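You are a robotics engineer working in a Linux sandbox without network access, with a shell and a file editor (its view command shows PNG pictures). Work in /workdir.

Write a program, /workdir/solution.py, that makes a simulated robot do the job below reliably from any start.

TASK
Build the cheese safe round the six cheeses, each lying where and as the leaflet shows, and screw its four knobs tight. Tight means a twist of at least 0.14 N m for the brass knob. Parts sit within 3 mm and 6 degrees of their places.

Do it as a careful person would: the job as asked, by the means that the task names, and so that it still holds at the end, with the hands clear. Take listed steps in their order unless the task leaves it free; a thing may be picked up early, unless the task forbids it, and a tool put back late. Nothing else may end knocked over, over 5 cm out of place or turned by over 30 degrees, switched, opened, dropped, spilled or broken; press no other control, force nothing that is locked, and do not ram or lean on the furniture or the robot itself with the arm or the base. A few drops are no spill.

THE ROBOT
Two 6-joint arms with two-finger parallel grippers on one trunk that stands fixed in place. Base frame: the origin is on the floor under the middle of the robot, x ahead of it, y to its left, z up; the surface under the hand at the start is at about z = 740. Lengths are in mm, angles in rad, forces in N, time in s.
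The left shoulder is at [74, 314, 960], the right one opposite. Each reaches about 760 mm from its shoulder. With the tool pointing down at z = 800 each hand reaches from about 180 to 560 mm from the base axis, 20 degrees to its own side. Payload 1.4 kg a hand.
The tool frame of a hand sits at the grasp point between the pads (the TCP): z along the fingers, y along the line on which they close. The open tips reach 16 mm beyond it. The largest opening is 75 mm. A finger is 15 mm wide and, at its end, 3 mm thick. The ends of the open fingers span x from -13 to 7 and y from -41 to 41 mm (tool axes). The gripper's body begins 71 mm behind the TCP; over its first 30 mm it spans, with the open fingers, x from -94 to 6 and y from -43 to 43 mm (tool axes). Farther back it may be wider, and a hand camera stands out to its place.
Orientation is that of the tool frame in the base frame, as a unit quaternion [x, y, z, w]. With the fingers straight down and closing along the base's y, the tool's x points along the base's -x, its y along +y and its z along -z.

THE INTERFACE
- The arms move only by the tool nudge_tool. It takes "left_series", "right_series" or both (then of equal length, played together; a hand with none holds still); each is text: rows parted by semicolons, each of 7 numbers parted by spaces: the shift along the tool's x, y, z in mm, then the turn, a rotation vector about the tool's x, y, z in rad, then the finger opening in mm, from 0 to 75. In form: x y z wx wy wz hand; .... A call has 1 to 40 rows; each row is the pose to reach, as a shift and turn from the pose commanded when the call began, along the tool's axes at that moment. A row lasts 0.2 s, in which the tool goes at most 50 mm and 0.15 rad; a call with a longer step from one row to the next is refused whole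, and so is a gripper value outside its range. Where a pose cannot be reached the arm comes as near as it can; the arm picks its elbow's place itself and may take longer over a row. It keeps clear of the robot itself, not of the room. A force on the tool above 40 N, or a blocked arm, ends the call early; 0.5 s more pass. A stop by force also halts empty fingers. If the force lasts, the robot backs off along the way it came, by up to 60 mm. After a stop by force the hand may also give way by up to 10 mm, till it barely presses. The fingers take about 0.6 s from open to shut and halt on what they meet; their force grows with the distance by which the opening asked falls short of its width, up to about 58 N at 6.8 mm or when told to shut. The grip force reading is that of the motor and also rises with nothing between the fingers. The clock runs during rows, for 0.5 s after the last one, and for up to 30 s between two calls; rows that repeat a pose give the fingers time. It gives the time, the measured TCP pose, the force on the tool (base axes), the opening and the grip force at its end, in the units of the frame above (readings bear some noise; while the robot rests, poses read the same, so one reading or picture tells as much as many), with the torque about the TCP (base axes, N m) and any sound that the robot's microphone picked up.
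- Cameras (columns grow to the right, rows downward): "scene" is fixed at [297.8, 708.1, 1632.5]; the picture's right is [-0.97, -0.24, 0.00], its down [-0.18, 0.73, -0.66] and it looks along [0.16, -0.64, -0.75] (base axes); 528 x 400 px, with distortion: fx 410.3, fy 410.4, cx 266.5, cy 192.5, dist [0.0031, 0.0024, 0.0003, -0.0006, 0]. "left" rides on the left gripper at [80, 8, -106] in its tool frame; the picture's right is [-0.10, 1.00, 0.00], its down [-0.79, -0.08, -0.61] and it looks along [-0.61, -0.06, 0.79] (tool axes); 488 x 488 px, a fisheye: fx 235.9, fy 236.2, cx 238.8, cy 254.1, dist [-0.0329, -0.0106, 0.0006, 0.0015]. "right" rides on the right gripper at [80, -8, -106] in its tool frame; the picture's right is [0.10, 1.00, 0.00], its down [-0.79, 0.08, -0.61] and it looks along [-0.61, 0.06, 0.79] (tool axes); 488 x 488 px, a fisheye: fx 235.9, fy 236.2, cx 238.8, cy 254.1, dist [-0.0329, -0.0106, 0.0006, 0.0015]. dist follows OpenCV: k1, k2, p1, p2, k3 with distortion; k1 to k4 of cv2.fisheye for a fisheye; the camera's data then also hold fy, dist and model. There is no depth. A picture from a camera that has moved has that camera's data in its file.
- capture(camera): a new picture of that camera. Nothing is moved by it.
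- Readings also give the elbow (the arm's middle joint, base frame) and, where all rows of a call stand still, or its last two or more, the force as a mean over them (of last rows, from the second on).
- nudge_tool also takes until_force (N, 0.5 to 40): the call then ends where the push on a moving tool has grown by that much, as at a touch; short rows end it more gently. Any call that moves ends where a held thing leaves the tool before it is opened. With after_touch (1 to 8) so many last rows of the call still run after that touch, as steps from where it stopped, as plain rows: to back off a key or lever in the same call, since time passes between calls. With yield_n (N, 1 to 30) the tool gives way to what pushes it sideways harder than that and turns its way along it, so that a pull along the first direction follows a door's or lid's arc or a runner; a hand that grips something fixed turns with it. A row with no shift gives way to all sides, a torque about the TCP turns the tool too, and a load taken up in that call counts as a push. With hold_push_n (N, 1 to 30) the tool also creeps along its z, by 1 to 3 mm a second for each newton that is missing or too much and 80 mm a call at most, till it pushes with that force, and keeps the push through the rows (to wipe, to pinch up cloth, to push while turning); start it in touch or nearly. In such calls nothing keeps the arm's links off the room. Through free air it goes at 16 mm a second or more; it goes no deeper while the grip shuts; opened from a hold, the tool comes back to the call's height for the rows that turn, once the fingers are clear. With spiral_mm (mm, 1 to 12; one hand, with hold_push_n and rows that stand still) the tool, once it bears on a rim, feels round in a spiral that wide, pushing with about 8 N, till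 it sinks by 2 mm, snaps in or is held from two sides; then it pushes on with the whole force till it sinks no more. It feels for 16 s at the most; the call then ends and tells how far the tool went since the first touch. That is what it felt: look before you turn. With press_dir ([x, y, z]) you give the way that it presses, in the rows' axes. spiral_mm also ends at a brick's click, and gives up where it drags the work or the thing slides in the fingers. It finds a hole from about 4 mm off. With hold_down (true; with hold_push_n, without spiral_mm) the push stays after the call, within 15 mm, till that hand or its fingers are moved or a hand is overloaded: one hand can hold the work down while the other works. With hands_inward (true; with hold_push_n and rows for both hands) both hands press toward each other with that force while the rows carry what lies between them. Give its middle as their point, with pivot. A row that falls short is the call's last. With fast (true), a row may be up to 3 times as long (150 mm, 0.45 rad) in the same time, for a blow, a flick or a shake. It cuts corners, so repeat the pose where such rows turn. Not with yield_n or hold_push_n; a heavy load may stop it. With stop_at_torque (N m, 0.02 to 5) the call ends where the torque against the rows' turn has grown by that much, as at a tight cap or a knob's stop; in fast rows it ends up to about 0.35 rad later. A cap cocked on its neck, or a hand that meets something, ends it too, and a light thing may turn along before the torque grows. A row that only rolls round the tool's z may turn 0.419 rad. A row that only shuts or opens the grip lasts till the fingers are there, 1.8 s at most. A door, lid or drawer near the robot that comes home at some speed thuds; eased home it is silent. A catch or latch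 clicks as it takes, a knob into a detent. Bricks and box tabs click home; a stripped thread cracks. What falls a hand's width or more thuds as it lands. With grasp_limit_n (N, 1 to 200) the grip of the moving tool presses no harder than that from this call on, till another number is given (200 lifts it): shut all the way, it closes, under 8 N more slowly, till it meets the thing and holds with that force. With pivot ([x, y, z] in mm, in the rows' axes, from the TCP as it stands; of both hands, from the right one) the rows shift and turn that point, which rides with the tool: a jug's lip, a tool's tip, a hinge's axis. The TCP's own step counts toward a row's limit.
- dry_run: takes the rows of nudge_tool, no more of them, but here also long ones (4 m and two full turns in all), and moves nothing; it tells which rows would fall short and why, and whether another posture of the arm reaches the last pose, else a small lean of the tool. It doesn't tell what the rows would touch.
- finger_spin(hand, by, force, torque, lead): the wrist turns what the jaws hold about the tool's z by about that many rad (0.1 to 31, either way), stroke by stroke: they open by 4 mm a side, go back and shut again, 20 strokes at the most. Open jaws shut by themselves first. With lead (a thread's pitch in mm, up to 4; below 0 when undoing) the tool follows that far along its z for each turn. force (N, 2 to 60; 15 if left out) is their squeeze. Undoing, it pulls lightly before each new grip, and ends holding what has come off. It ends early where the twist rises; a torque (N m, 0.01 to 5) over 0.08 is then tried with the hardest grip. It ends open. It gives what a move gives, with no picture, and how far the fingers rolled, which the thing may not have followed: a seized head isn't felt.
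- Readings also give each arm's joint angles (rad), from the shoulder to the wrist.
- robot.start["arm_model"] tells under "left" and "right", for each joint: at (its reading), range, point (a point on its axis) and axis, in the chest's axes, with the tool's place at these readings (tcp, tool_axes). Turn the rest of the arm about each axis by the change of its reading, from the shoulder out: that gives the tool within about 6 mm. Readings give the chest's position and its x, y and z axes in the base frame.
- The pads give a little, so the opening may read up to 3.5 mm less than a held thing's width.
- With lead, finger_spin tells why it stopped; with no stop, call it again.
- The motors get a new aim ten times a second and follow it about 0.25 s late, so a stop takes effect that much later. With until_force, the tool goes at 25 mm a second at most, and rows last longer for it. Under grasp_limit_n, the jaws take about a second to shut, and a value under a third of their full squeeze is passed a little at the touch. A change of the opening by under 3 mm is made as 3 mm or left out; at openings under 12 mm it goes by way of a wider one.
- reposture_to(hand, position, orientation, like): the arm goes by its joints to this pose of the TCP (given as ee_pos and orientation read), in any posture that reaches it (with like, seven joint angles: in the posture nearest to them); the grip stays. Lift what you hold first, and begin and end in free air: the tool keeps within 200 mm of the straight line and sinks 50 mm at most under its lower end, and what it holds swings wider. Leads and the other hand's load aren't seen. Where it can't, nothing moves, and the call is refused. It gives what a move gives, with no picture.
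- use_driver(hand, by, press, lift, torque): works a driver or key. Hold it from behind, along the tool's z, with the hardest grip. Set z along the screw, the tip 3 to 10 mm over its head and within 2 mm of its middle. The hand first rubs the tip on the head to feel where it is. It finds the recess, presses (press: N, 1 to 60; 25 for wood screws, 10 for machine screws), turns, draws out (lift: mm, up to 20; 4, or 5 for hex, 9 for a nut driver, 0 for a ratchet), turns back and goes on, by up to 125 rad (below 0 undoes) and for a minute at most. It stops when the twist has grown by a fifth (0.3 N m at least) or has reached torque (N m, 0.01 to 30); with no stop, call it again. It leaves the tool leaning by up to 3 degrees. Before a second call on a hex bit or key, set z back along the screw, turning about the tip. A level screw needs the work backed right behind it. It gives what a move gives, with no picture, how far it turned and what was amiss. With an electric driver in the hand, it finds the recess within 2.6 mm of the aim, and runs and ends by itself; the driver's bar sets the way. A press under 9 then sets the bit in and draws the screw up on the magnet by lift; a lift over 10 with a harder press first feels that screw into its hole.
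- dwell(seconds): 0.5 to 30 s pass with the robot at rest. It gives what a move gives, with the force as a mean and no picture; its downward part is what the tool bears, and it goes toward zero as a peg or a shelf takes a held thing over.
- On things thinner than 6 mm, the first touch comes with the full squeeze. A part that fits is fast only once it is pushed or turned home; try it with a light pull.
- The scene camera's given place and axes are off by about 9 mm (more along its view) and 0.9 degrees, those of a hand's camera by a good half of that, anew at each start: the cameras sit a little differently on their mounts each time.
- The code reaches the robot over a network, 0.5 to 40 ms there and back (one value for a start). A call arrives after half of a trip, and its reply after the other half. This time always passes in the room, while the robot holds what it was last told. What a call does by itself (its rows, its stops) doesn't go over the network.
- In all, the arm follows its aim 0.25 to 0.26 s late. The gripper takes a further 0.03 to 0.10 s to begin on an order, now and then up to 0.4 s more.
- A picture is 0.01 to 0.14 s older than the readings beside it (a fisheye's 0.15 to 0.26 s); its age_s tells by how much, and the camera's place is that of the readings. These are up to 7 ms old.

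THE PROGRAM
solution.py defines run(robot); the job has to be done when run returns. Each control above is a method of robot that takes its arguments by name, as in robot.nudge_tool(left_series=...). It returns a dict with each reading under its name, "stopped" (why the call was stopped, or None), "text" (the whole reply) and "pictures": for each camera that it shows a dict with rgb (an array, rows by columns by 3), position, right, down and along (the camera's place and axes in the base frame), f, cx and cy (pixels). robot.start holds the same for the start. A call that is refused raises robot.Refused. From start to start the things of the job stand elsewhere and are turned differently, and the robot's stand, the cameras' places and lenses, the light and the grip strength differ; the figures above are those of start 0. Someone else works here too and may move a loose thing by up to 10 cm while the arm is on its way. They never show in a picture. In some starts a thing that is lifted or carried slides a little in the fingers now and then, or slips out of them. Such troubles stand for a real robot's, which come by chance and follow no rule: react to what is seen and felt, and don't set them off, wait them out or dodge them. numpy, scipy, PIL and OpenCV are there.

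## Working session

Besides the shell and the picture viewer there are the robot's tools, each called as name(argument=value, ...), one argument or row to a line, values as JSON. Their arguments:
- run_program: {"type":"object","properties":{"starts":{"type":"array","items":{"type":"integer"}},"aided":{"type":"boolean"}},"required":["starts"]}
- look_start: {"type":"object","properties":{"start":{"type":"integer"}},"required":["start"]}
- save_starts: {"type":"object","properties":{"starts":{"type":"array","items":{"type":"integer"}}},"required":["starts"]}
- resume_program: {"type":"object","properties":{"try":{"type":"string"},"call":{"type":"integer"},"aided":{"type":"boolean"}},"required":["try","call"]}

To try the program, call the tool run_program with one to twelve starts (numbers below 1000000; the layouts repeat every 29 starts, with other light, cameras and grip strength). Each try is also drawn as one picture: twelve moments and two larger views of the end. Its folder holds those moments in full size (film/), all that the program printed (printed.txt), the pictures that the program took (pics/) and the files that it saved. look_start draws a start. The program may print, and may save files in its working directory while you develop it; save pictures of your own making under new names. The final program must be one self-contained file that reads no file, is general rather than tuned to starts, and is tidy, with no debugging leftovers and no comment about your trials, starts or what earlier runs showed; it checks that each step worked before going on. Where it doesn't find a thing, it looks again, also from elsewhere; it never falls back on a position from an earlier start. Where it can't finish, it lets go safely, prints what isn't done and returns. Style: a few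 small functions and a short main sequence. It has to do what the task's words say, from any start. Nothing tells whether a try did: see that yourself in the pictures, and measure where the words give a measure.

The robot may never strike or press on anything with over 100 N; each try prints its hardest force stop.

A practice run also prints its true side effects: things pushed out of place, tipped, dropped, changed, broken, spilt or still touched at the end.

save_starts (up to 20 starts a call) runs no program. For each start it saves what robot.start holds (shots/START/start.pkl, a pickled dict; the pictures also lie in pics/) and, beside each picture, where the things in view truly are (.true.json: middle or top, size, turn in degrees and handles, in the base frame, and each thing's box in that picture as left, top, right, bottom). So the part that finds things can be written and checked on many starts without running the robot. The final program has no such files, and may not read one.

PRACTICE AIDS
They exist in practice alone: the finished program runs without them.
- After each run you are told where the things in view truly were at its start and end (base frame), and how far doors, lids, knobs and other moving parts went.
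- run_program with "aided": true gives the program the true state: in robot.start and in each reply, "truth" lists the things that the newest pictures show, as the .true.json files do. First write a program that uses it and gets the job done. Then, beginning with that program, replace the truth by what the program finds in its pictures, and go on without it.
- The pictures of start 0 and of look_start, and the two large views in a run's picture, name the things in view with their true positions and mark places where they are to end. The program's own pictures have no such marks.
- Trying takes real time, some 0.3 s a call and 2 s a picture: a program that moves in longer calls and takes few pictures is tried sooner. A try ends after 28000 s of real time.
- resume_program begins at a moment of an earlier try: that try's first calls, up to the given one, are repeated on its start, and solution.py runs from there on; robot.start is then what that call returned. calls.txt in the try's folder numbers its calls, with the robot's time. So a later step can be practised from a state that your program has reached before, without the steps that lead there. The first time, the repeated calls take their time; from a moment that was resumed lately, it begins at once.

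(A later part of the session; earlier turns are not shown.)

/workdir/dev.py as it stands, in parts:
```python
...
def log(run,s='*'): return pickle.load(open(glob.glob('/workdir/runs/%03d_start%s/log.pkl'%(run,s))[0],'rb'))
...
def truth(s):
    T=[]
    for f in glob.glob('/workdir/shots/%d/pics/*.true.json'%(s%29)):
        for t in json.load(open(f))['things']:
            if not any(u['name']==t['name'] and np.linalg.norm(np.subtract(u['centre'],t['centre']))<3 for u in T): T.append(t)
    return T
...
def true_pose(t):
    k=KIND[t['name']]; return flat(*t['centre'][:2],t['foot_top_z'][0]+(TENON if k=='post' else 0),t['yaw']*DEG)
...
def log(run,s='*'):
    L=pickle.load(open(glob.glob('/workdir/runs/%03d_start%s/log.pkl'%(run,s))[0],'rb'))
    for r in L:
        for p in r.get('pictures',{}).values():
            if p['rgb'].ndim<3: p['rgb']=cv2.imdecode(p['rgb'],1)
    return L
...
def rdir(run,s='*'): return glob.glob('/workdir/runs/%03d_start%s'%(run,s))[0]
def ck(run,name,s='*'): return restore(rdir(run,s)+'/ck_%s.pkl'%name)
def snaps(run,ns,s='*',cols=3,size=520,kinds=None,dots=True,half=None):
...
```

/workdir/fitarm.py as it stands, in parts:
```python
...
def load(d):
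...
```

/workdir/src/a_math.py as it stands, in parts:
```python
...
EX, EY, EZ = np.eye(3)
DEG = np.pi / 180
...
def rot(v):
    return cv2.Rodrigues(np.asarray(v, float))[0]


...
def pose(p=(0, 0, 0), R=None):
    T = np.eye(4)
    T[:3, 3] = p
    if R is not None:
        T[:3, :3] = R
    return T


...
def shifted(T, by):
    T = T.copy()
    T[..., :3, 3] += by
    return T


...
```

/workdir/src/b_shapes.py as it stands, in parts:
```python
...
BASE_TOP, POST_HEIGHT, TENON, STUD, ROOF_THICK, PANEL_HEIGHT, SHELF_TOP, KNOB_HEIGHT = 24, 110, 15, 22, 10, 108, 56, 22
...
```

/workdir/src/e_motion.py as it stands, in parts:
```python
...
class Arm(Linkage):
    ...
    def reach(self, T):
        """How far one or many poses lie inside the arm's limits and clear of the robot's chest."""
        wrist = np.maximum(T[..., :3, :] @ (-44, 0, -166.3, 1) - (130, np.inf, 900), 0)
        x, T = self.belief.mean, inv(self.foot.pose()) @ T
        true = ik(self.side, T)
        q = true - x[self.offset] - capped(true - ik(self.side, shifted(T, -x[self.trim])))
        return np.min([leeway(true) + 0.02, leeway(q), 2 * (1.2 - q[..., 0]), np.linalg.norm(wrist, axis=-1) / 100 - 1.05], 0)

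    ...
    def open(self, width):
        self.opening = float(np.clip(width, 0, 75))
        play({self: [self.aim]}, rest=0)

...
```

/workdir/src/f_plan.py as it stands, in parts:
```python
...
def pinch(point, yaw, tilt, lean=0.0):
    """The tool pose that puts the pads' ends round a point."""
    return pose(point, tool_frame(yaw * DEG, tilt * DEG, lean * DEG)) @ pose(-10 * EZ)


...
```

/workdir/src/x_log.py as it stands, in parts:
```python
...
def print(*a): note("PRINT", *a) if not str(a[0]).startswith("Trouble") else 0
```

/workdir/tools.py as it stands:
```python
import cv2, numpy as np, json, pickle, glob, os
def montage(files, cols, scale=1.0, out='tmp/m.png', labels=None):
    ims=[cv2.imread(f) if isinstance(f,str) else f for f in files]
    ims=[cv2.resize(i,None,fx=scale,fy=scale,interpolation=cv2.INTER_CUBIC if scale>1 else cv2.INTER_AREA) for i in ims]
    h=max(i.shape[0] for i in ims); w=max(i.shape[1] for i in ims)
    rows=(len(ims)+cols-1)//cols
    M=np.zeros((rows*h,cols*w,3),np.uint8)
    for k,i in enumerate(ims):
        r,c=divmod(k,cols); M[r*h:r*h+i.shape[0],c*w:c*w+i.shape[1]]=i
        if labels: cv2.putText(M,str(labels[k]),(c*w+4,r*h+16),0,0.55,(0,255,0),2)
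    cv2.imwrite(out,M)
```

```bash
cd /workdir && grep -E "slid to|site|PULL|PRINT" runs/036_start{0,23,10,20}/notes.txt | sed 's/array//g; s/runs.036_//; s/.notes.txt//; s/np.int64//g' | cut -c1-170; awk '/CHECKPOINT based/,0' runs/036_start23/notes.txt | grep -E "PICK|left at|inspected|down|base 0" | sed 's/array//g; s/finger.*\/[0-9]* //' | cut -c1-150 | head -64
```

```text
start0:[  27    50] site [678.7  15.2 740.   -0.    0.1  -3.8] 523.28 -> [462. -25. 740.   0.   0.  15.] 61.39 521
start0:[  27    50] PULL 5 ((100), (4)) 1.71
start0:[ 128   250]   slid to [469.3 -23.7 740.2  -0.1   0.2  15.4] [462. -25. 740.   0.   0.  15.] [469.9 -23.6 743.5  -0.1  -0.8  15.4]
start0:[ 128   250] site [469.3 -23.7 740.2  -0.1   0.2  15.4] 111.7 -> [462. -25. 740.   0.   0.  15.] 65.26 545
start0:[ 128   250] PULL 5 ((124), (4)) 1.2
start0:[ 162   319]   slid to [469.  -22.9 740.2   0.    0.1  15.7] [462. -25. 740.   0.  -0.  15.] [470.6 -24.9 743.1   0.   -1.   15.2]
start0:[ 162   319] site [469.  -22.9 740.2   0.    0.1  15.7] 111.62 -> [462. -10. 740.   0.   0.  15.] 65.34 545
start0:[ 162   319] PULL 5 ((124), (4)) 1.19
start0:[ 196   391]   slid to [466.8 -17.4 740.2   0.    0.1  14.5] [462. -10. 740.  -0.   0.  15.] [467.5 -16.6 742.1  -1.1  -0.6  14.6]
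start0:[ 196   391] site [466.8 -17.4 740.2   0.    0.1  14.5] 112.02 -> [462. -10. 740.   0.   0.  15.] 69.29 545
start0:[ 196   391] PULL 5 ((124), (4)) 1.19
start0:[ 230   460]   slid to [466.1 -15.9 740.1   0.    0.1  14.2] [462. -10. 740.  -0.  -0.  15.] [466.8 -16.3 742.2  -0.7  -0.6  14.3]
start0:[ 230   460] site [466.1 -15.9 740.1   0.    0.1  14.2] 111.68 -> [462. -10. 740.   0.   0.  15.] 77.29 545
start0:[ 230   460] PULL 5 ((124), (4)) 1.19
start0:[ 263   534]   slid to [466.4 -16.2 740.1   0.    0.1  14.2] [462. -10. 740.  -0.  -0.  15.] [467.2 -15.8 742.9  -0.6  -0.9  14.4]
start23:[  27    49] site [ 658.8 -108.3  740.1   -0.    -0.    83.7] 454.95 -> [ 426. -145.  740.    0.    0.   90.] 54.69 480
start23:[  27    49] PULL tow 1 100 41.27
start23:[ 154   281]   slid to [ 641.4 -131.1  740.    -0.     0.    84. ] [ 625.3 -138.4  740.    -0.    -0.    83.7] [ 642.1 -133.1  743.4    0.5   -2.1   83.8]
start23:[ 154   281] site [ 641.4 -131.1  740.    -0.     0.    84. ] 406.36 -> [ 426. -145.  740.    0.    0.   90.] 58.4 480
start23:[ 154   281] PULL 5 ((92), (100)) 5.06
start23:[ 192   354]   slid to [ 435.6 -141.8  740.2   -0.     0.1   90.4] [ 426. -145.  740.    0.   -0.   90.] [ 435.  -141.1  742.1   -0.6   -1.6   90.5]
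start23:[ 192   354] site [ 435.6 -141.8  740.2   -0.     0.1   90.4] 49.74 -> [ 435.6 -141.8  740.2   -0.     0.1   90.4] 49.74 480
start10:[  27    51] site [671.9 -28.2 740.   -0.1  -0.1  82.4] 434.02 -> [378. -10. 740.   0.   0.  90.] 31.51 399
start10:[  27    51] PULL 4 ((92), (124)) 4.94
start10:[ 239   439]   slid to [447.4 -14.3 740.1  -0.   -0.   88.7] [436.8 -13.6 740.   -0.   -0.   88.5] [445.2 -14.3 744.4  -1.1  -1.1  88.4]
start10:[ 239   439] site [447.4 -14.3 740.1  -0.   -0.   88.7] 43.05 -> [378. -10. 740.   0.   0.  90.] 33.12 496
start10:[ 239   439] PULL 5 ((60), (28)) 1.1
start10:[ 275   514]   slid to [388.  -10.3 740.4   0.1   0.2  90.3] [378. -10. 740.   0.   0.  90.] [387.2 -10.  740.   -1.1  -1.3  90. ]
start10:[ 275   514] site [388.  -10.3 740.4   0.1   0.2  90.3] 26.43 -> [388.  -10.3 740.4   0.1   0.2  90.3] 26.43 496
start20:[  27    49] site [ 598.7 -154.3  740.    -0.1    0.    90.5] 249.01 -> [426. -40. 740.   0.   0.  90.] 43.23 546
start20:[  27    49] PULL 5 ((92), (124)) 1.43
start20:[ 180   348] PRINT The base stopped short: a pose was out of reach
start20:[ 186   354]   slid to [434.9 -47.5 740.1   0.1  -0.1  88.3] [426. -40. 740.  -0.   0.  90.] [435.3 -47.5 744.3  -2.   -0.9  88.5]
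start20:[ 186   354] site [434.9 -47.5 740.1   0.1  -0.1  88.3] 47.97 -> [426. -40. 740.   0.   0.  90.] 45.4 552
start20:[ 186   354] PULL 5 ((84), (28)) 1.12
start20:[ 216   417]   slid to [432.  -44.9 740.1   0.    0.   89.2] [426. -40. 740.   0.  -0.  90.] [432.9 -45.1 741.3  -1.2  -0.2  89.1]
start20:[ 216   417] site [432.  -44.9 740.1   0.    0.   89.2] 42.96 -> [432.  -44.9 740.1   0.    0.   89.2] 42.96 552
start20:[ 738  1237]   slid to [637.7 162.8 740.1   0.    0.1 -44.8] [633.6 166.2 740.    0.    0.1 -43.7] [636.9 161.3 740.    0.   -0.2 -44.5]
[ 192   354] PICK pyramid 1.11 right 12 tilt 20.0 w 46.0 [ 531.  -340.1] -> [ 435.6 -141.7  764.2   -0.1    0.     0.4]
[ 203   386]   see right 0.90: base 0.91/333 
[ 206   390]   see right 0.88: base 0.89/284 
[ 209   394]   down [-0.6 -0.1  0.1 -0.2  0.2  0.1] lag [ 1.91 -0.14 -0.73]
[ 212   397]   see right 0.78: pyramid 0.81/84 base 0.89/327 
[ 212   397]   left at [-0.2 -0.4  0.2  0.  -0.   0. ]
[ 212   397] PICK white 1.66 right 4 tilt 20.0 w 46.0 [ 592.6 -339.9] -> [ 436.3 -193.8  764.4    0.     0.2   90.5]
[ 223   414]   see right 0.77: base 0.81/239 pyramid 0.39/20 
[ 227   419]   see right 0.75: base 0.77/215 pyramid 0.71/39 
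[ 232   426]   down [-0.3 -0.  -0.2 -0.1 -0.  -0.1] lag [1.25 0.59 0.4 ]
[ 235   428]   see right 0.59: white 0.62/61 base 0.79/239 pyramid 0.76/54 
[ 235   428]   left at [-0.7 -0.  -0.1 -0.  -0.  -0.5]
[ 235   428] PICK pyramid 1.2 right 78 tilt 20.0 w 46.0 [ 434.  -142.7] -> [ 435.6 -141.7  764.4   -0.1    0.1    0.4]
[ 247   443]   see right 0.74: base 0.81/201 white 0.51/54 
[ 250   447]   see right 0.74: base 0.79/155 white 0.65/55 
[ 255   454]   down [ 1.3  0.5  0.9 -0.3 -0.2 -0.2] lag [ 1.2  -0.01 -0.72]
[ 258   456]   see right 0.70: pyramid 0.73/74 base 0.79/229 white 0.65/58 
[ 258   456]   left at [ 0.8 -0.8  0.1  0.   0.  -0.4]
[ 258   456] PICK pyramid 1.2 right 78 tilt 20.0 w 46.0 [ 437.7 -142.1] -> [ 435.6 -141.8  764.5   -0.1    0.1    0.5]
[ 268   468]   see right 0.77: base 0.82/209 white 0.64/57 
[ 271   472]   see right 0.77: base 0.82/149 white 0.66/56 
[ 276   479]   down [-0.2 -0.1  0.2 -0.1  0.2 -0.1] lag [ 1.29  0.69 -1.33]
[ 279   481]   see right 0.70: pyramid 0.73/71 base 0.76/226 white 0.67/58 
[ 279   481]   left at [-0.1 -0.4  0.2  0.   0.  -0.1]
[ 279   481] PICK yellow 1.43 right 92 tilt 20.0 w 46.0 [ 467.6 -381.4] -> [435.  -89.7 764.4  -0.1   0.1  30.5]
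[ 289   504]   see right 0.76: base 0.83/139 pyramid 0.69/89 white 0.72/7 
[ 293   509]   see right 0.74: base 0.81/109 pyramid 0.65/67 white 0.81/9 
[ 298   516]   down [ 0.3 -0.3  0.5  0.1  0.  -0. ] lag [ 1.02  0.92 -0.41]
[ 301   518]   see right 0.73: yellow 0.78/49 base 0.82/134 pyramid 0.71/82 white 0.79/8 
[ 301   518]   left at [-0.6 -0.7  0.1  0.   0.   0. ]
[ 303   522]   see right 0.75: base 0.86/249 pyramid 0.68/88 white 0.38/42 yellow 0.66/52 
[ 305   527]   see right 0.82: base 0.88/300 pyramid 0.74/65 white 0.66/58 yellow 0.77/58 
[ 305   527]   inspected ('pyramid', ([ -2. ,   0.1, -89.7])) ('white', ([-53.5,   0.3,  -2. ])) ('yellow', ([ 50.7,  -0.3, -60.9]))
[ 305   527] PICK pyramid 1.2 right 78 tilt 20.0 w 46.0 [ 435.4 -143.6] -> [ 435.5 -141.6  764.6   -0.1    0.1    0.7]
[ 314   540]   see right 0.76: base 0.81/205 white 0.61/58 
[ 318   545]   see right 0.75: base 0.80/151 white 0.67/55 yellow 0.71/24 
[ 323   552]   down [-0.6 -0.1  0.5 -0.1 -0.   0. ] lag [ 0.5   0.99 -1.47]
[ 326   555]   see right 0.67: pyramid 0.70/72 base 0.76/215 white 0.65/60 yellow 0.76/41 
[ 326   555]   left at [ 0.6  0.3  0.2  0.  -0.  -0. ]
[ 328   559]   see right 0.73: base 0.84/251 pyramid 0.65/88 white 0.38/42 yellow 0.67/52 
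[ 330   565]   see right 0.79: base 0.85/299 pyramid 0.72/66 white 0.62/57 yellow 0.79/57 
[ 330   565]   inspected ('pyramid', ([ -1.1,  -0.4, -89.5])) ('white', ([-54.2,   0.5,  -4.7])) ('yellow', ([ 50.9,  -0.4, -61.4]))
[ 330   565] PICK white 2.01 right 13 tilt 0.0 w 46.0 [ 435.9 -195.8] -> [ 436.3 -193.6  764.7   -0.     0.1   90.8]
[ 340   582]   see right 0.79: base 0.88/161 pyramid 0.68/88 yellow 0.75/40 
[ 344   586]   see right 0.74: base 0.79/135 pyramid 0.68/96 yellow 0.79/40 
[ 349   592]   down [ 0.1 -0.5 -0.6  0.1 -0.1  0.2] lag [0.69 0.24 0.17]
[ 352   596]   see right 0.46: white 0.48/50 base 0.86/161 pyramid 0.59/88 yellow 0.76/40 
[ 352   596]   left at [ 0.3 -0.2 -0.   0.  -0.   0. ]
[ 355   607]   see right 0.73: base 0.83/251 pyramid 0.60/88 white 0.49/42 yellow 0.68/52 
[ 357   613]   see right 0.75: base 0.84/301 pyramid 0.69/68 white 0.33/55 yellow 0.80/55 
[ 357   613]   inspected ('pyramid', ([ -1.3,  -0.2, -89.5])) ('white', ([-55.4,  -1.4,  -0.8])) ('yellow', ([ 51. ,  -0.3, -60.5]))
[ 357   613] PICK white 1.89 right 13 tilt 0.0 w 46.0 [ 437.8 -197.1] -> [ 436.3 -193.7  764.7   -0.     0.1   90.7]
[ 366   628]   see right 0.78: base 0.88/160 pyramid 0.66/88 yellow 0.73/40 
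[ 370   632]   see right 0.75: base 0.79/135 pyramid 0.70/96 yellow 0.80/40 
[ 375   638]   down [-0.7 -0.3 -0.6  0.   0.2 -0.2] lag [0.9  0.87 0.79]
[ 378   641]   see right 0.49: white 0.52/50 base 0.85/162 pyramid 0.64/88 yellow 0.76/40 
[ 378   641]   left at [ 0.9 -0.  -0.  -0.   0.  -0.2]
[ 381   653]   see right 0.74: base 0.84/251 pyramid 0.65/88 white 0.46/42 yellow 0.69/52 
[ 383   658]   see right 0.77: base 0.88/300 pyramid 0.67/68 white 0.31/55 yellow 0.80/55 
[ 383   658]   inspected ('pyramid', ([ -1.2,  -0.3, -89.6])) ('white', ([-55.2,  -0.9,  -0.2])) ('yellow', ([ 51. ,  -0.5, -60.4]))
[ 383   658] PICK white 1.88 right 13 tilt 0.0 w 46.0 [ 437.3 -196.9] -> [ 436.3 -193.7  764.6   -0.     0.    90.8]
[ 395   676]   see right 0.79: base 0.88/163 pyramid 0.69/88 yellow 0.72/40 
[ 397   678]   see right 0.74: base 0.77/138 pyramid 0.70/96 yellow 0.79/40 
[ 402   685]   down [ 1.4  0.4 -0.2  0.  -0.   0.1] lag [ 1.34  0.03 -0.14]
```

```bash
cd /workdir && export OMP_NUM_THREADS=1; python -c "
from dev import *
snaps(36,[235,305,352,355,357,383],s=23,size=500,kinds=['white','pyramid','yellow'])
" 2>&1 | tail -12
```

```text
(no output)
```

View /workdir/tmp/m.png

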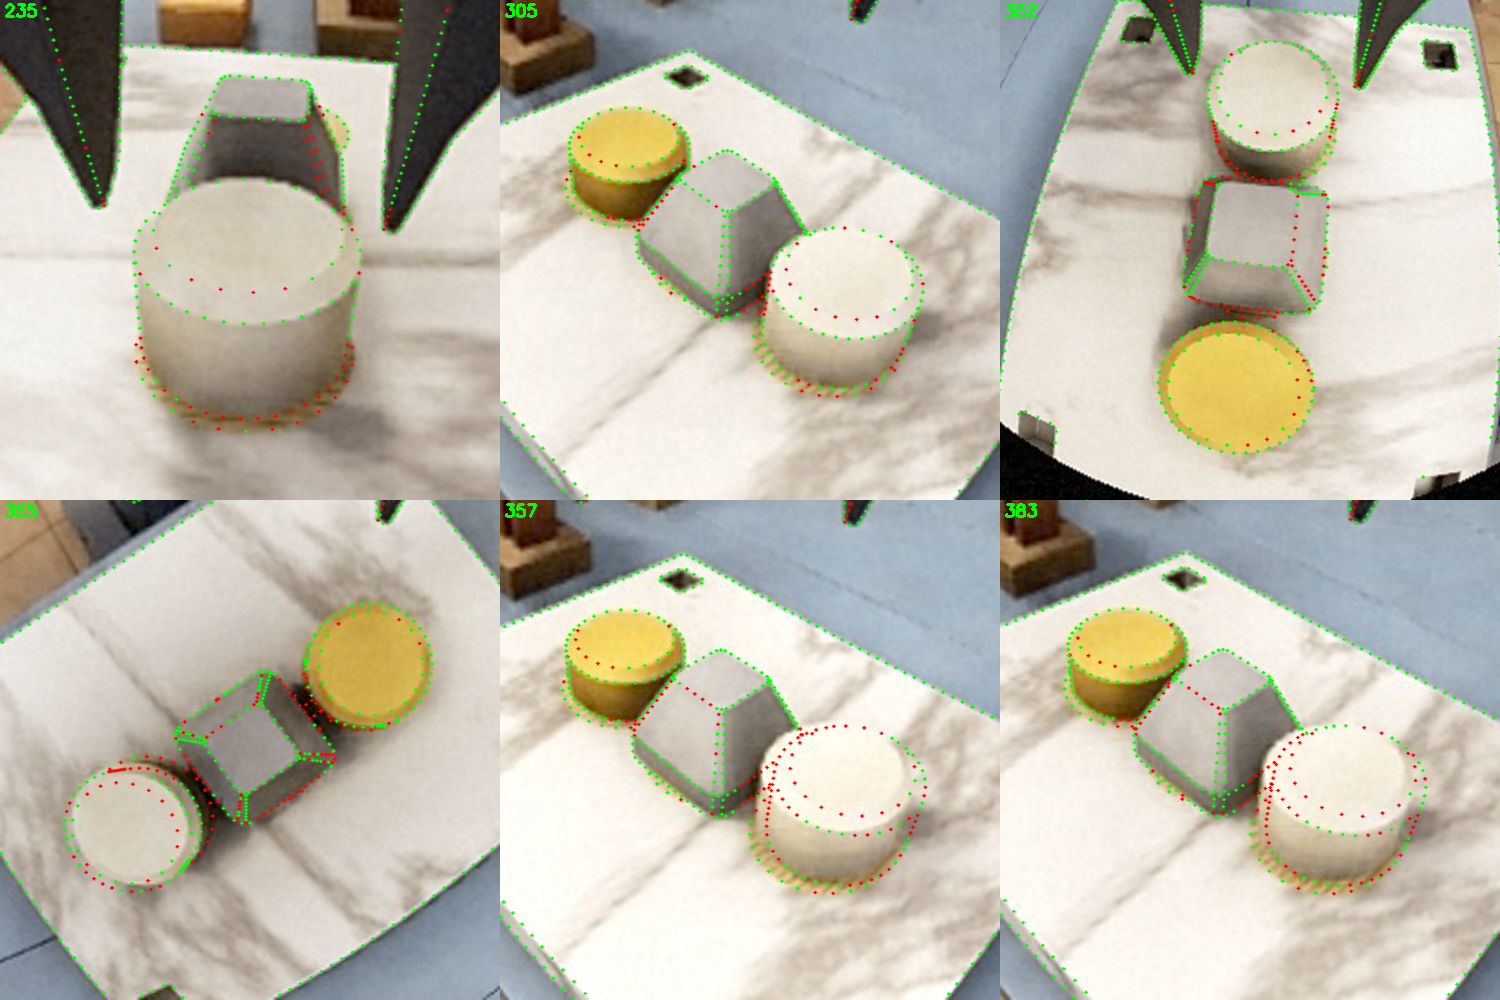

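```bash
cd /workdir && export OMP_NUM_THREADS=1; cat > z.py <<'E'
from dev import *
jobs=[ck(36,'survey',s) for s in (0,5,10,13,20,23)]
def tools(leans,tilts,xs=(0,)):
    out=[]
    for yaw,tilt,lean,x in itertools.product((0,180),tilts,np.array(leans)*DEG,xs):
        held=pinch((x,0,PANEL_HEIGHT-12),yaw,tilt); e=np.array([0,0,PANEL_HEIGHT]); out.append(pose(e,rot(lean*EX))@pose(-e)@held)
    return np.array(out)
A=tools([0,8,-8],range(-20,51,10)); B=tools([0,8,-8],range(-20,61,10),(-35,0,35)); C=tools([0,15,-15],range(-20,51,10))
for s in range(29):
    T=sorted([t for t in truth(s) if 'panel' in t['name']],key=lambda t:t['centre'][0])
    P=[shifted(true_pose(t),(-8,0,0)) for t in T]
    if P[0][0,3]<520: continue
    f=lambda G,p:[j.left.reach(np.array([p@G,shifted(p@G,21*EZ)])).min(0).max() for j in jobs]
    print(s,P[0][:2,3].round(),round(T[0]['yaw']),'lean8',np.array([min(f(A,p)) for p in P]),'best arm',np.array([max(f(A,p)) for p in P[:1]]),'off',np.array([min(f(B,p)) for p in P]),'15',np.array([min(f(C,p)) for p in P[:1]]))
L=log(36,5)
for r in L:
    if 504<=r['n']<=510 and 'left_width' in r: print(r['n'],r['left_ee_pos'],r['left_wrist_force'],r['left_width'],r['left_grip_force'])
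E
python z.py 2>&1 | tail -40
```

```text
0 [565. 240.] -90 lean8 [0.25 0.   0.   0.  ] best arm [0.41] off [0.27 0.01 0.   0.  ] 15 [0.49]
1 [583. 199.] -93 lean8 [0.09 0.   0.   0.  ] best arm [0.2] off [0.11 0.   0.   0.  ] 15 [0.32]
3 [596. 169.] -106 lean8 [0. 0. 0. 0.] best arm [0.01] off [0. 0. 0. 0.] 15 [0.12]
5 [542. 313.] -94 lean8 [0.42 0.15 0.   0.  ] best arm [0.55] off [0.46 0.16 0.   0.  ] 15 [0.63]
6 [579. 205.] -102 lean8 [0.07 0.   0.   0.  ] best arm [0.18] off [0.08 0.   0.   0.  ] 15 [0.3]
7 [639. 159.] -73 lean8 [0.15 0.   0.   0.  ] best arm [0.29] off [0.32 0.04 0.   0.  ] 15 [0.33]
9 [590. 104.] -93 lean8 [0.07 0.   0.   0.  ] best arm [0.17] off [0.12 0.   0.   0.  ] 15 [0.26]
12 [527. 201.] -88 lean8 [0.57 0.32 0.04 0.  ] best arm [0.67] off [0.64 0.36 0.07 0.  ] 15 [0.72]
13 [557. 160.] -67 lean8 [0.83 0.68 0.36 0.08] best arm [1.] off [0.94 0.77 0.59 0.27] 15 [1.03]
15 [536. 116.] -69 lean8 [0.92 0.84 0.49 0.21] best arm [1.08] off [0.99 0.84 0.65 0.44] 15 [1.1]
18 [613. 233.] -92 lean8 [0. 0. 0. 0.] best arm [0.01] off [0. 0. 0. 0.] 15 [0.1]
20 [619. 139.] -65 lean8 [0.47 0.19 0.   0.  ] best arm [0.67] off [0.69 0.47 0.18 0.  ] 15 [0.66]
21 [608. 138.] -121 lean8 [0. 0. 0. 0.] best arm [0.03] off [0.01 0.   0.   0.  ] 15 [0.15]
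23 [590. 170.] -86 lean8 [0.22 0.   0.   0.  ] best arm [0.37] off [0.27 0.   0.   0.  ] 15 [0.43]
24 [559. 287.] -76 lean8 [0.51 0.2  0.   0.  ] best arm [0.66] off [0.54 0.24 0.   0.  ] 15 [0.71]
28 [618. 283.] -116 lean8 [0.29 0.01 0.   0.  ] best arm [0.46] off [0.38 0.07 0.   0.  ] 15 [0.51]
504 [590.6, 307.2, 848.9] [1.2, 0.7, 0.1] 23.5 0.0
505 [585.3, 307.0, 848.4] [-3.1, 0.0, 0.0] 11.5 4.7
506 [584.7, 306.6, 870.3] [1.7, -1.0, -0.4] 7.7 15.5
507 [584.4, 307.1, 870.4] [1.7, -0.1, 0.2] 7.7 6.0
508 [584.3, 306.6, 870.5] [0.4, 0.5, -0.3] 7.4 20.4
509 [583.1, 306.0, 878.8] [1.3, -1.0, -0.3] 7.4 21.5
510 [358.0, 538.8, 873.4] [0.3, 0.2, 0.1] 7.4 21.3
```

```bash
cd /workdir && for s in 5 20 0 13; do echo "== $s"; awk '/PICK/{if(n)print k,n; n=0; k=$0; sub(/.*PICK/,"",k); k=substr(k,1,34)} /  try/{n++} END{print k,n}' runs/036_start$s/notes.txt | tr '\n' ';' | cut -c1-700; echo; done; awk '/PICK knob/{c++} /CHECKPOINT roof/{f=1} f' runs/036_start20/notes.txt | sed 's/finger.*\/[0-9]* //' | cut -c1-170 | head -42
```

```text
== 5
 post 1.64 left 15 tilt 20.0 w 26. 1; post 1.41 left 14 tilt 10.0 w 26. 2; post 1.33 left 3 tilt 10.0 w 26.0 1; post 1.29 left 4 tilt 20.0 w 26.0 1; short 2.03 left 109 tilt 20.59 w  1; short 2.22 left 117 tilt 30.0 w 8 1; long 2.16 left 118 tilt 30.38 w 9 1; long 2.41 left 127 tilt 40.26 w 9 1; roof 1.4 right 104 tilt 30.0 w 23 1; knob 2.22 right 49 tilt 30.0 w 22 1; knob 2.09 left 48 tilt 20.0 w 22. 1; knob 1.52 left 257 tilt 20.0 w 22 3; knob 1.92 left 26 tilt 20.0 w 22. 1;

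== 20
 post 2.08 right 6 tilt 40.0 w 26. 1; post 2.26 left 38 tilt 30.0 w 26. 1; post 1.66 left 15 tilt 20.0 w 26. 1; post 1.37 left 4 tilt 20.0 w 26.0 1; short 2.56 left 55 tilt 40.26 w 9 1; short 1.33 right 36 tilt 20.0 w 8 1; long 2.58 left 55 tilt 40.26 w 9. 1; long 5.3 left 64 tilt 50.18 w 9.6 1; roof 1.55 right 148 tilt 30.0 w 2 1; knob 1.99 right 70 tilt 20.0 w 22 1; knob 1.69 right 93 tilt 30.0 w 22 35; knob 2.22 left 170 tilt 30.0 w 22 1; knob 1.54 left 92 tilt 20.0 w 22. 1;

== 0
 post 10.45 left 19 tilt 60.0 w 26 1; post 2.53 left 16 tilt 30.0 w 26. 1; post 1.5 left 38 tilt 30.0 w 26.0 1; post 1.62 left 4 tilt 20.0 w 26.0 1; short 2.92 left 46 tilt 30.38 w 9 1; short 54.01 left 45 tilt 30.0 w 8 0;

== 13
 post 2.51 right 9 tilt 45.0 w 26. 2; post 1.81 left 16 tilt 30.0 w 26. 1; post 1.69 left 3 tilt 10.0 w 26.0 1; post 1.44 left 3 tilt 10.0 w 26.0 1; short 2.68 left 128 tilt 40.26 w  7; short 1.43 left 108 tilt 20.0 w 8 1; short 1.43 left 108 tilt 20.0 w 8 1; short 1.44 left 108 tilt 20.0 w 8 1; short 1.43 left 108 tilt 20.0 w 8 36;

[ 829  1361] CHECKPOINT roof
[ 829  1361] PICK knob 1.99 right 70 tilt 20.0 w 22.0 [ 425.7 -319. ] -> [ 505.3 -147.   884.3    0.1   -0.1  -30.9]
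[ 831  1368]   see right 0.75: knob 0.81/40 
[ 831  1368]   moved [-0.6 -0.4  0.2 -0.1  0.  -0.7]
[ 832  1370]   at grasp [-0.2  0.1  0.3  0.3  0.1  0.1] lag [ 0.34  0.1  -0.01]
[ 833  1372]   grip 21.1 35.4
[ 836  1374]   see right 0.62: knob 0.68/34 
[ 836  1374]   in hand [-1.08 -0.2  -0.09  0.34  0.86 -0.31] lag [0.79 0.33 1.47] 21.1 34.9
[ 838  1378]   see right 0.57: knob 0.62/34 
[ 838  1378]   see right 0.63: base 0.62/38 roof 0.76/177 post 0.42/54 post 0.65/15 post 0.41/15 short 0.50/53 
[ 838  1378]   over [-1.2 -0.8 28.7  0.1 -0.   0.3]
[ 840  1380]   see right 0.51: knob 0.56/32 
[ 840  1380]   see right 0.63: base 0.62/37 roof 0.73/171 post 0.41/43 post 0.62/15 post 0.43/8 short 0.55/54 
[ 843  1384]   try 0 0 [ 0.3  0.1 14.3  0.  -0.2 -0.4]
[ 845  1386]   see right 0.51: knob 0.56/34 
[ 845  1386]   see right 0.63: base 0.64/37 roof 0.73/161 post 0.43/39 post 0.57/15 post 0.45/6 short 0.50/55 
[ 845  1386]    -> [-0.1 -0.8  6.7 -0.1  0.1 -0.4] [ 1.29  1.13 -0.39]
[ 848  1389]   see right 0.48: knob 0.52/34 
[ 848  1389]   see right 0.63: base 0.63/37 roof 0.74/160 post 0.42/39 post 0.57/15 short 0.51/55 
[ 848  1389]   home [ 1.6  0.4  0.3 -0.2  0.3 -0.4] [-0.06  0.54 -4.28]
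[ 851  1392]   see right 0.69: knob 0.74/40 base 0.59/39 roof 0.73/166 post 0.37/38 post 0.65/15 post 0.38/18 short 0.45/53 
[ 851  1392]   left at [ 0.9  0.2  0.3 -0.   0.4  0. ]
[ 851  1392] PICK knob 1.69 right 93 tilt 30.0 w 22.0 [ 384.5 -677. ] -> [ 355.3 -144.7  884.     0.1   -0.1   29.1]
[ 853  1399]   see right 0.76: knob 0.84/28 
[ 853  1399]   moved [ 1.4 -0.2  0.   0.  -0.  -0.1]
[ 857  1404]   at grasp [ 0.3 -0.5 -0.2  0.1  0.1  0.2] lag [-0.2   0.16  1.95]
[ 858  1406]   grip 21.1 39.4
[ 861  1408]   see right 0.62: knob 0.67/36 
[ 861  1408]   in hand [-0.32 -0.1  -0.34 -0.    0.86 -0.03] lag [ 0.73 -0.85  2.41] 21.1 39.4
[ 863  1416]   see right 0.45: knob 0.49/36 
[ 863  1416]   see right 0.59: base 0.44/95 roof 0.66/231 post 0.47/66 post 0.57/15 post 0.68/82 knob 0.73/38 post 0.78/15 short 0.38/46 
[ 863  1416]   over [-0.9 -4.1 26.8 -0.3 -0.2 -0.3]
[ 865  1418]   see right 0.40: knob 0.43/35 
[ 865  1418]   see right 0.58: base 0.47/94 roof 0.62/233 post 0.53/66 post 0.47/15 post 0.69/74 knob 0.77/38 post 0.63/15 short 0.42/46 
[ 868  1422]   try 0 0 [-0.6  0.2 13.7 -0.  -0.1  0.1]
[ 870  1424]   see right 0.38: knob 0.41/36 
[ 870  1424]   see right 0.55: base 0.44/94 roof 0.58/230 post 0.53/66 post 0.55/15 post 0.65/70 knob 0.74/38 post 0.71/15 short 0.31/46 
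[ 870  1424]    -> [ 1.9  1.4 13.1  0.6 -1.2 -0.1] [-0.3  -0.52 -5.46]
[ 874  1430]   try 0 0 [ 0.1 -1.  13.8 -0.   0.2  0.1]
[ 876  1431]   see right 0.38: knob 0.41/37 
[ 876  1431]   see right 0.56: base 0.47/94 roof 0.58/230 post 0.53/67 post 0.58/15 post 0.66/70 knob 0.76/38 post 0.71/15 short 0.37/46 
[ 876  1431]    -> [ 1.2  1.  13.2  0.8 -1.1 -0.2] [ 0.1  -0.76 -6.4 ]
```

```bash
cd /workdir && export OMP_NUM_THREADS=1; grep -E "  try|   ->" runs/036_start20/notes.txt | sed -n '21,92p' | cut -c1-110 | awk 'NR%2{a=substr($0,14,30)} !(NR%2){print a, $0}' | cut -c1-110 | sed -n '1,18p;33,36p'; python -c "
from dev import *
snaps(36,[853,861,863,865,870,845],s=20,size=500,kinds=['finger+','finger-'],half=75)
import pickle
ims=[]
for n in [861,863,865,870,838,845]:
    j,rows=pickle.load(open(rdir(36,20)+'/snaps/%04d.pkl'%n,'rb')); im=(255*(cv2.imdecode(j,1)/255.)**.7).astype(np.uint8)
    c=np.array([240,225]); r=62; k=500/(2*r)
    im=cv2.resize(im[c[1]-r:c[1]+r,c[0]-r:c[0]+r],(500,500),interpolation=cv2.INTER_CUBIC)
    for kind,uv,w in rows:
        for p,ww in zip(uv,w): cv2.circle(im,tuple((((p-c+r+.5)*k-.5)*16).astype(int)),18,(0,255,0) if ww>.5 else (0,0,255),-1,cv2.LINE_AA,4)
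    ims.append(im[::-1,::-1].copy())
montage(ims,3,labels=[861,863,865,870,838,845])
" 2>&1 | tail -12
```

```text
  try 0 0 [-0.6  0.2 13.7 -0.  [ 870  1424]    -> [ 1.9  1.4 13.1  0.6 -1.2 -0.1] [-0.3  -0.52 -5.46]
  try 0 0 [ 0.1 -1.  13.8 -0.  [ 876  1431]    -> [ 1.2  1.  13.2  0.8 -1.1 -0.2] [ 0.1  -0.76 -6.4 ]
  try 1.3 0.0 [ 1.4 -1.2 14.   [ 882  1439]    -> [ 2.7  0.5 13.2  0.4 -0.7 -0.2] [ 0.05 -0.68 -6.12]
  try 0.65 1.13 [ 1.1 -0.2 14. [ 888  1446]    -> [ 2.   2.3 13.3  0.2 -0.5 -0.1] [ 0.01 -1.01 -5.49]
  try -0.65 1.13 [-0.2  0.1 14 [ 894  1454]    -> [ 1.1  3.4 13.5  0.3 -0.5 -0.1] [ 0.32 -1.63 -6.52]
  try -1.3 0.0 [-0.7  0.6 14.3 [ 900  1461]    -> [ 0.6  3.  13.4  1.  -0.6 -0.1] [-0.24 -2.68 -7.3 ]
  try -0.65 -1.13 [-1.1 -1.1 1 [ 906  1468]    -> [ 0.5  2.6 13.4  1.  -1.3  0. ] [ 1.28 -2.52 -6.99]
  try 0.65 -1.13 [-0.2 -1.5 14 [ 912  1476]    -> [ 1.6  1.  13.5  1.3 -0.8  0.1] [ 1.26 -2.96 -7.31]
  try 2.6 0.0 [ 2.2 -1.4 14.7  [ 918  1483]    -> [ 4.   0.4 13.5  0.3 -0.7 -0.3] [ 0.27 -1.45 -7.04]
  try 2.1 1.53 [ 2.7 -0.3 14.5 [ 924  1490]    -> [ 4.3  0.7 13.3  0.  -0.5 -0. ] [-0.7  -0.56 -7.48]
  try 0.8 2.47 [ 2.1  1.  14.3 [ 930  1498]    -> [ 4.2  4.8 13.2  0.1 -0.6  0. ] [-1.42 -2.02 -7.04]
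  try -0.8 2.47 [ 0.8  2.2 14. [ 936  1505]    -> [ 2.6  6.3 13.3  0.4 -0.4  0.1] [-0.01 -2.62 -7.35]
  try -2.1 1.53 [-0.6  2.1 14. [ 942  1513]    -> [ 1.   5.5 13.3  0.5 -0.6  0.2] [ 0.01 -2.93 -6.89]
  try -2.6 0.0 [-1.8  1.  14.4 [ 948  1520]    -> [ 0.1  4.6 13.6  1.3 -1.1  0.1] [-0.35 -3.51 -6.61]
  try -2.1 -1.53 [-2.7  0.1 14 [ 954  1528]    -> [-0.9  4.1 13.8  1.5 -0.6 -0.1] [ 1.61 -4.14 -7.64]
  try -0.8 -2.47 [-2.  -1.4 14 [ 960  1536]    -> [-0.5  2.3 13.8  1.1 -0.7  0.1] [ 2.42 -4.27 -7.37]
  try 0.8 -2.47 [-0.9 -2.6 14. [ 966  1543]    -> [ 1.1  0.4 13.6  1.4 -0.7  0.3] [ 1.72 -3.58 -8.02]
  try 2.1 -1.53 [ 1.1 -2.8 14. [ 972  1550]    -> [ 3.5  0.3 13.5  0.9 -1.  -0.1] [ 0.28 -3.79 -7.4 ]
  try -2.1 -1.53 [-2.8 -1.2 14 [1068  1670]    -> [-0.3  1.9 12.7  1.2 -1.1 -0.2] [ 0.65 -2.07 -5.96]
  try -0.8 -2.47 [-1.6 -1.7 14 [1074  1678]    -> [-0.5  0.5 12.7  0.8 -0.6  0.2] [ 0.42 -1.03 -5.83]
  try 0.8 -2.47 [-0.5 -3.5 13. [1080  1685]    -> [-0.8 -3.   6.8 -0.6  0.7 -0.3] [ 0.57  0.98 -0.82]
  try 0 0 [-0.1  0.3 14.3  0.2 [1102  1725]    -> [-0.5  0.7  6.9  0.3  0.  -0.1] [1.05 0.01 0.29]
```

View /workdir/tmp/m.png

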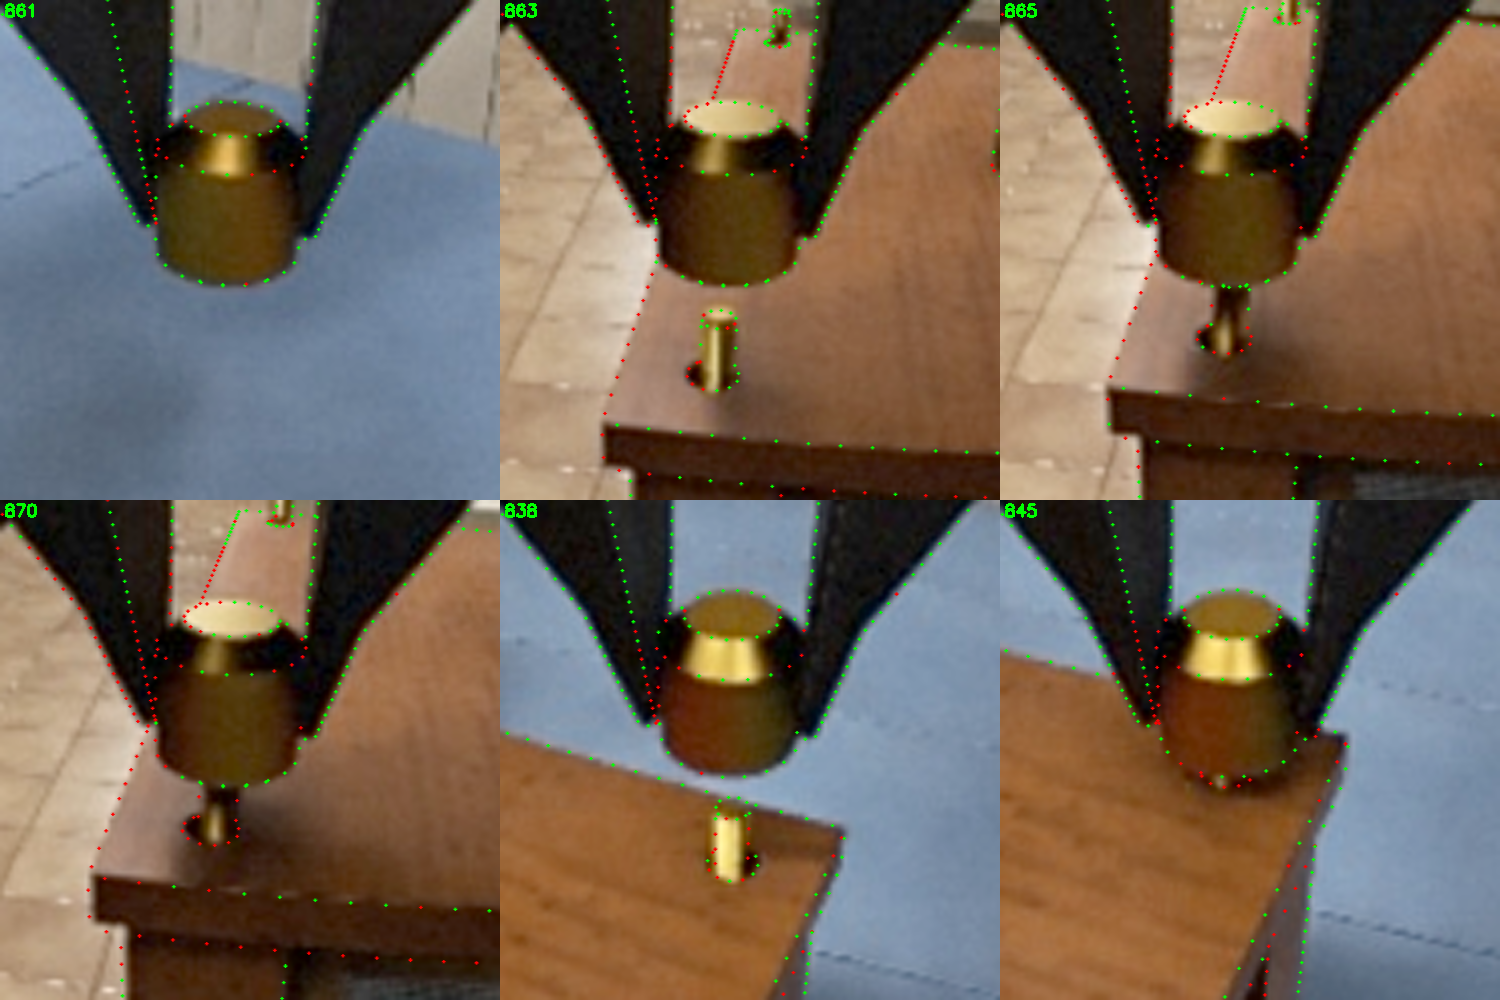

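```bash
cd /workdir && for s in 5 13; do grep -E "PICK|  try|   ->|home" runs/036_start$s/notes.txt | awk '/PICK/{k=$0; sub(/.*PICK/,"",k); k=substr(k,1,32); next} {print k, substr($0,13,80)}' | head -$((s==5?45:14)) | grep -E "post|knob|roof"; done
```

```text
 post 1.64 left 15 tilt 20.0 w 2    try 0 0 [-0.1  0.1 17.5 -0.2 -0.2 -0.1]
 post 1.64 left 15 tilt 20.0 w 2     -> [-0.3 -0.2  9.5 -0.2 -0.2  0. ] [0.71 0.47 0.02]
 post 1.64 left 15 tilt 20.0 w 2    home [-0.5 -0.6 -0.1 -0.5 -0.2 -0. ] [ 0.97  0.43 -4.09]
 post 1.41 left 14 tilt 10.0 w 2    try 0 0 [-0.3 -0.5 17.3 -0.1  0.1  0.1]
 post 1.41 left 14 tilt 10.0 w 2     -> [-1.1  0.4 11.7 -0.1  0.3 -0.1] [ 0.26 -0.2  -2.07]
 post 1.41 left 14 tilt 10.0 w 2    try 0 0 [-1.   0.3 18.5  0.2  0.2  0. ]
 post 1.41 left 14 tilt 10.0 w 2     -> [-0.6  0.4 11.1 -0.   0.2 -0.1] [-0.22 -0.29 -2.04]
 post 1.41 left 14 tilt 10.0 w 2    home [-0.5  0.1 -0.3 -0.   0.3 -0. ] [ 0.12  0.57 -2.95]
 post 1.33 left 3 tilt 10.0 w 26    try 0 0 [-0.1 -0.3 17.5 -0.1  0.1  0.1]
 post 1.33 left 3 tilt 10.0 w 26     -> [-0.5 -0.4  9.6 -0.2  0.3  0.2] [ 0.28 -0.37 -0.31]
 post 1.33 left 3 tilt 10.0 w 26    home [ 0.4 -0.6 -0.9 -0.2  0.2  0.1] [-0.55 -0.05 -4.  ]
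 post 1.29 left 4 tilt 20.0 w 26    try 0 0 [ 0.5  0.5 17.9 -0.2 -0.   0. ]
 post 1.29 left 4 tilt 20.0 w 26     -> [ 0.9  0.3  8.8 -0.4 -0.2 -0.2] [-0.62 -0.11  0.07]
 post 1.29 left 4 tilt 20.0 w 26    home [ 1.4  0.3 -1.  -0.3 -0.2 -0.2] [ 0.87  0.58 -4.23]
 roof 1.4 right 104 tilt 30.0 w     try 0 0 [ 0.7  2.  23.9  0.7 -0.2 -0.1]
 roof 1.4 right 104 tilt 30.0 w      -> [ 1.8  2.6 15.   0.9 -0.2  0.2] [6.54 3.18 4.86]
 roof 1.4 right 104 tilt 30.0 w     home [ 2.2  1.5  1.2  0.  -0.3 -0. ] [ 3.75  0.52 -2.79]
 knob 2.22 right 49 tilt 30.0 w     try 0 0 [-0.5 -0.5 12.5 -0.2 -0.   0. ]
 knob 2.22 right 49 tilt 30.0 w      -> [-0.6 -0.5  6.4 -0.3  0.1 -0. ] [3.74 0.71 2.28]
 knob 2.22 right 49 tilt 30.0 w     home [ 2.4  1.7 -0.3 -0.1  0.4  0. ] [ 0.69 -1.26 -4.01]
 knob 2.09 left 48 tilt 20.0 w 2    try 0 0 [-0.2  0.1 14.8 -0.   0.1 -0.2]
 knob 2.09 left 48 tilt 20.0 w 2     -> [-0.9 -0.3  7.1 -0.3  0.3 -0.1] [ 1.41 -0.18 -1.21]
 knob 2.09 left 48 tilt 20.0 w 2    home [-0.2  0.6  1.1 -0.4  0.4 -0.1] [ 1.32  0.2  -2.92]
 knob 1.52 left 257 tilt 20.0 w     try 0 0 [ 0.2 -0.1 14.1  0.  -0.2  0.3]
 knob 1.52 left 257 tilt 20.0 w      -> [ 2.8 -0.9 12.5  0.2 -0.8  0.2] [-0.68  2.27 -6.06]
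 knob 1.52 left 257 tilt 20.0 w     try 0 0 [ 0.8 -0.1 14.1  0.1  0.2 -0.2]
 knob 1.52 left 257 tilt 20.0 w      -> [ 3.5 -0.7 12.4  0.2 -0.9 -0.3] [-0.93  2.37 -6.02]
 knob 1.52 left 257 tilt 20.0 w     try 1.3 0.0 [ 0.1  0.4 14.7 -0.1 -0.  -0.1]
 knob 1.52 left 257 tilt 20.0 w      -> [-0.1  1.3  6.7 -0.3  0.5 -0.1] [ 0.14 -0.67 -0.95]
 knob 1.52 left 257 tilt 20.0 w     home [ 0.9  0.4  0.6 -0.2  0.5 -0.1] [ 1.17  0.64 -2.48]
 knob 1.92 left 26 tilt 20.0 w 2    try 0 0 [-0.6  0.2 14.9  0.1 -0.2 -0. ]
 knob 1.92 left 26 tilt 20.0 w 2     -> [ 0.2  0.1  7.2  0.1  0.  -0. ] [ 1.16 -0.09 -1.37]
 knob 1.92 left 26 tilt 20.0 w 2    home [ 0.7  0.7  1.1  0.3  0.  -0.1] [ 0.98  0.4  -3.43]
 post 2.51 right 9 tilt 45.0 w 2    try 0 0 [ 0.4 -0.1 18.2 -0.1 -0.2 -0.2]
 post 2.51 right 9 tilt 45.0 w 2     -> [-0.  -0.4 13.7 -0.2 -0.  -0.2] [ 0.81  1.03 -2.07]
 post 2.51 right 9 tilt 45.0 w 2    try 0 0 [-0.2  0.4 17.6  0.1  0.1  0.2]
 post 2.51 right 9 tilt 45.0 w 2     -> [-0.3  0.4  9.6  0.1  0.   0.2] [ 0.69  0.51 -0.67]
 post 2.51 right 9 tilt 45.0 w 2    home [-0.1  0.2  0.6 -0.1 -0.2 -0.1] [ 1.16  0.15 -3.09]
 post 1.81 left 16 tilt 30.0 w 2    try 0 0 [-1.4  1.6 17.1  0.1  0.   0. ]
 post 1.81 left 16 tilt 30.0 w 2     -> [-0.7  0.4  8.6 -0.2 -0.2 -0.1] [ 0.49 -1.39  0.36]
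 post 1.81 left 16 tilt 30.0 w 2    home [-0.8  0.4 -0.1 -0.1 -0.2 -0.2] [ 0.3  -1.43 -4.55]
 post 1.69 left 3 tilt 10.0 w 26    try 0 0 [ 0.3 -0.6 17.6 -0.1 -0.  -0.1]
 post 1.69 left 3 tilt 10.0 w 26     -> [0.1 0.3 9.4 0.  0.3 0. ] [ 0.55 -1.04  0.01]
 post 1.69 left 3 tilt 10.0 w 26    home [ 0.4 -0.  -0.5 -0.1  0.2 -0. ] [ 0.29 -0.78 -1.99]
 post 1.44 left 3 tilt 10.0 w 26    try 0 0 [ 0.1 -1.3 17.2 -0.2 -0.1 -0.4]
 post 1.44 left 3 tilt 10.0 w 26     -> [ 0.9 -0.3  9.2 -0.   0.  -0.3] [ 0.51 -0.82  0.58]
 post 1.44 left 3 tilt 10.0 w 26    home [ 0.8  0.2 -0.7  0.2  0.1 -0.2] [ 0.36 -1.1  -3.85]
```

```bash
cd /workdir && cat sv.py rp.py; ls runs/036_start13 | head -20; ls runs/036_start13/pics | head -5
```

```text
"""Offline survey from a run's logged calls: python sv.py run starts"""
from dev import *
import study2
class Tape:
    class Refused(Exception): pass
    def __init__(s,run,st):
        s.start=start(st%29) if st<29 else None
        s.L=log(run,st); s.P={r['n']:f for r,last,f in study2.pictures(run,st)}; s.k=0; s.n=0
    def nudge_tool(s,**kw):
        r=s.L[s.k]; s.k+=1; s.n=s.k; assert r['call']=='nudge_tool'; return r
    def capture(s,camera):
        r=s.L[s.k]; s.k+=1; s.n=s.k; return {'pictures':{camera:study2.load(s.P[r['n']])}}
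def pictures(run,st):
    job=Job(Tape(run,st)); sweep(job.left, parking(job.left))
    right,left=list(overview(job.right)),list(overview(job.left)); return job,right,left
if __name__=='__main__':
    import dev
    for st in map(int,sys.argv[2].split(',')):
        job,right,left=pictures(int(sys.argv[1]),st)
        for own in (right,left):
            m=best_fit(own[0].recall(), own[0].arm.parts, 12, 0.8); a=own[0].arm
            print(st,a.hand,'fingers',round(m,2),job.belief.mean[a.camera.index]/spread(1,1,1,1,1,1))
"""Replay helpers: pictures and readings of a run"""
from dev import *
import study2
class Replay:
    def __init__(s,run,start,name):
        s.job=ck(run,name,start); s.L={r['n']:r for r in log(run,start)}; s.P={r['n']:(last,f) for r,last,f in study2.pictures(run,start)}
    def at(s,n):
        while 'left_width' not in s.L[n]: n-=1
        for a in s.job.arms: a.read(s.L[n])
    def pic(s,n):
        last,f=s.P[n]; arm=s.job.left if 'left' in os.path.basename(f) else s.job.right
        s.at(n); return take(arm,study2.load(f),last[arm.hand+'_width'])
    def truth(s,n,name): return [t for t in study2.things(s.L[n]) if name in t['name']]
calls.txt
ck_based.pkl
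ck_cleared.pkl
ck_failed.pkl
ck_post.pkl
ck_shelf.pkl
ck_square.pkl
ck_survey.pkl
ck_yellow.pkl
film
film.png
log.pkl
notes.txt
pics
printed.txt
snaps
solution.py
000_left.json
000_left.png
000_right.json
000_right.png
000_scene.json
```

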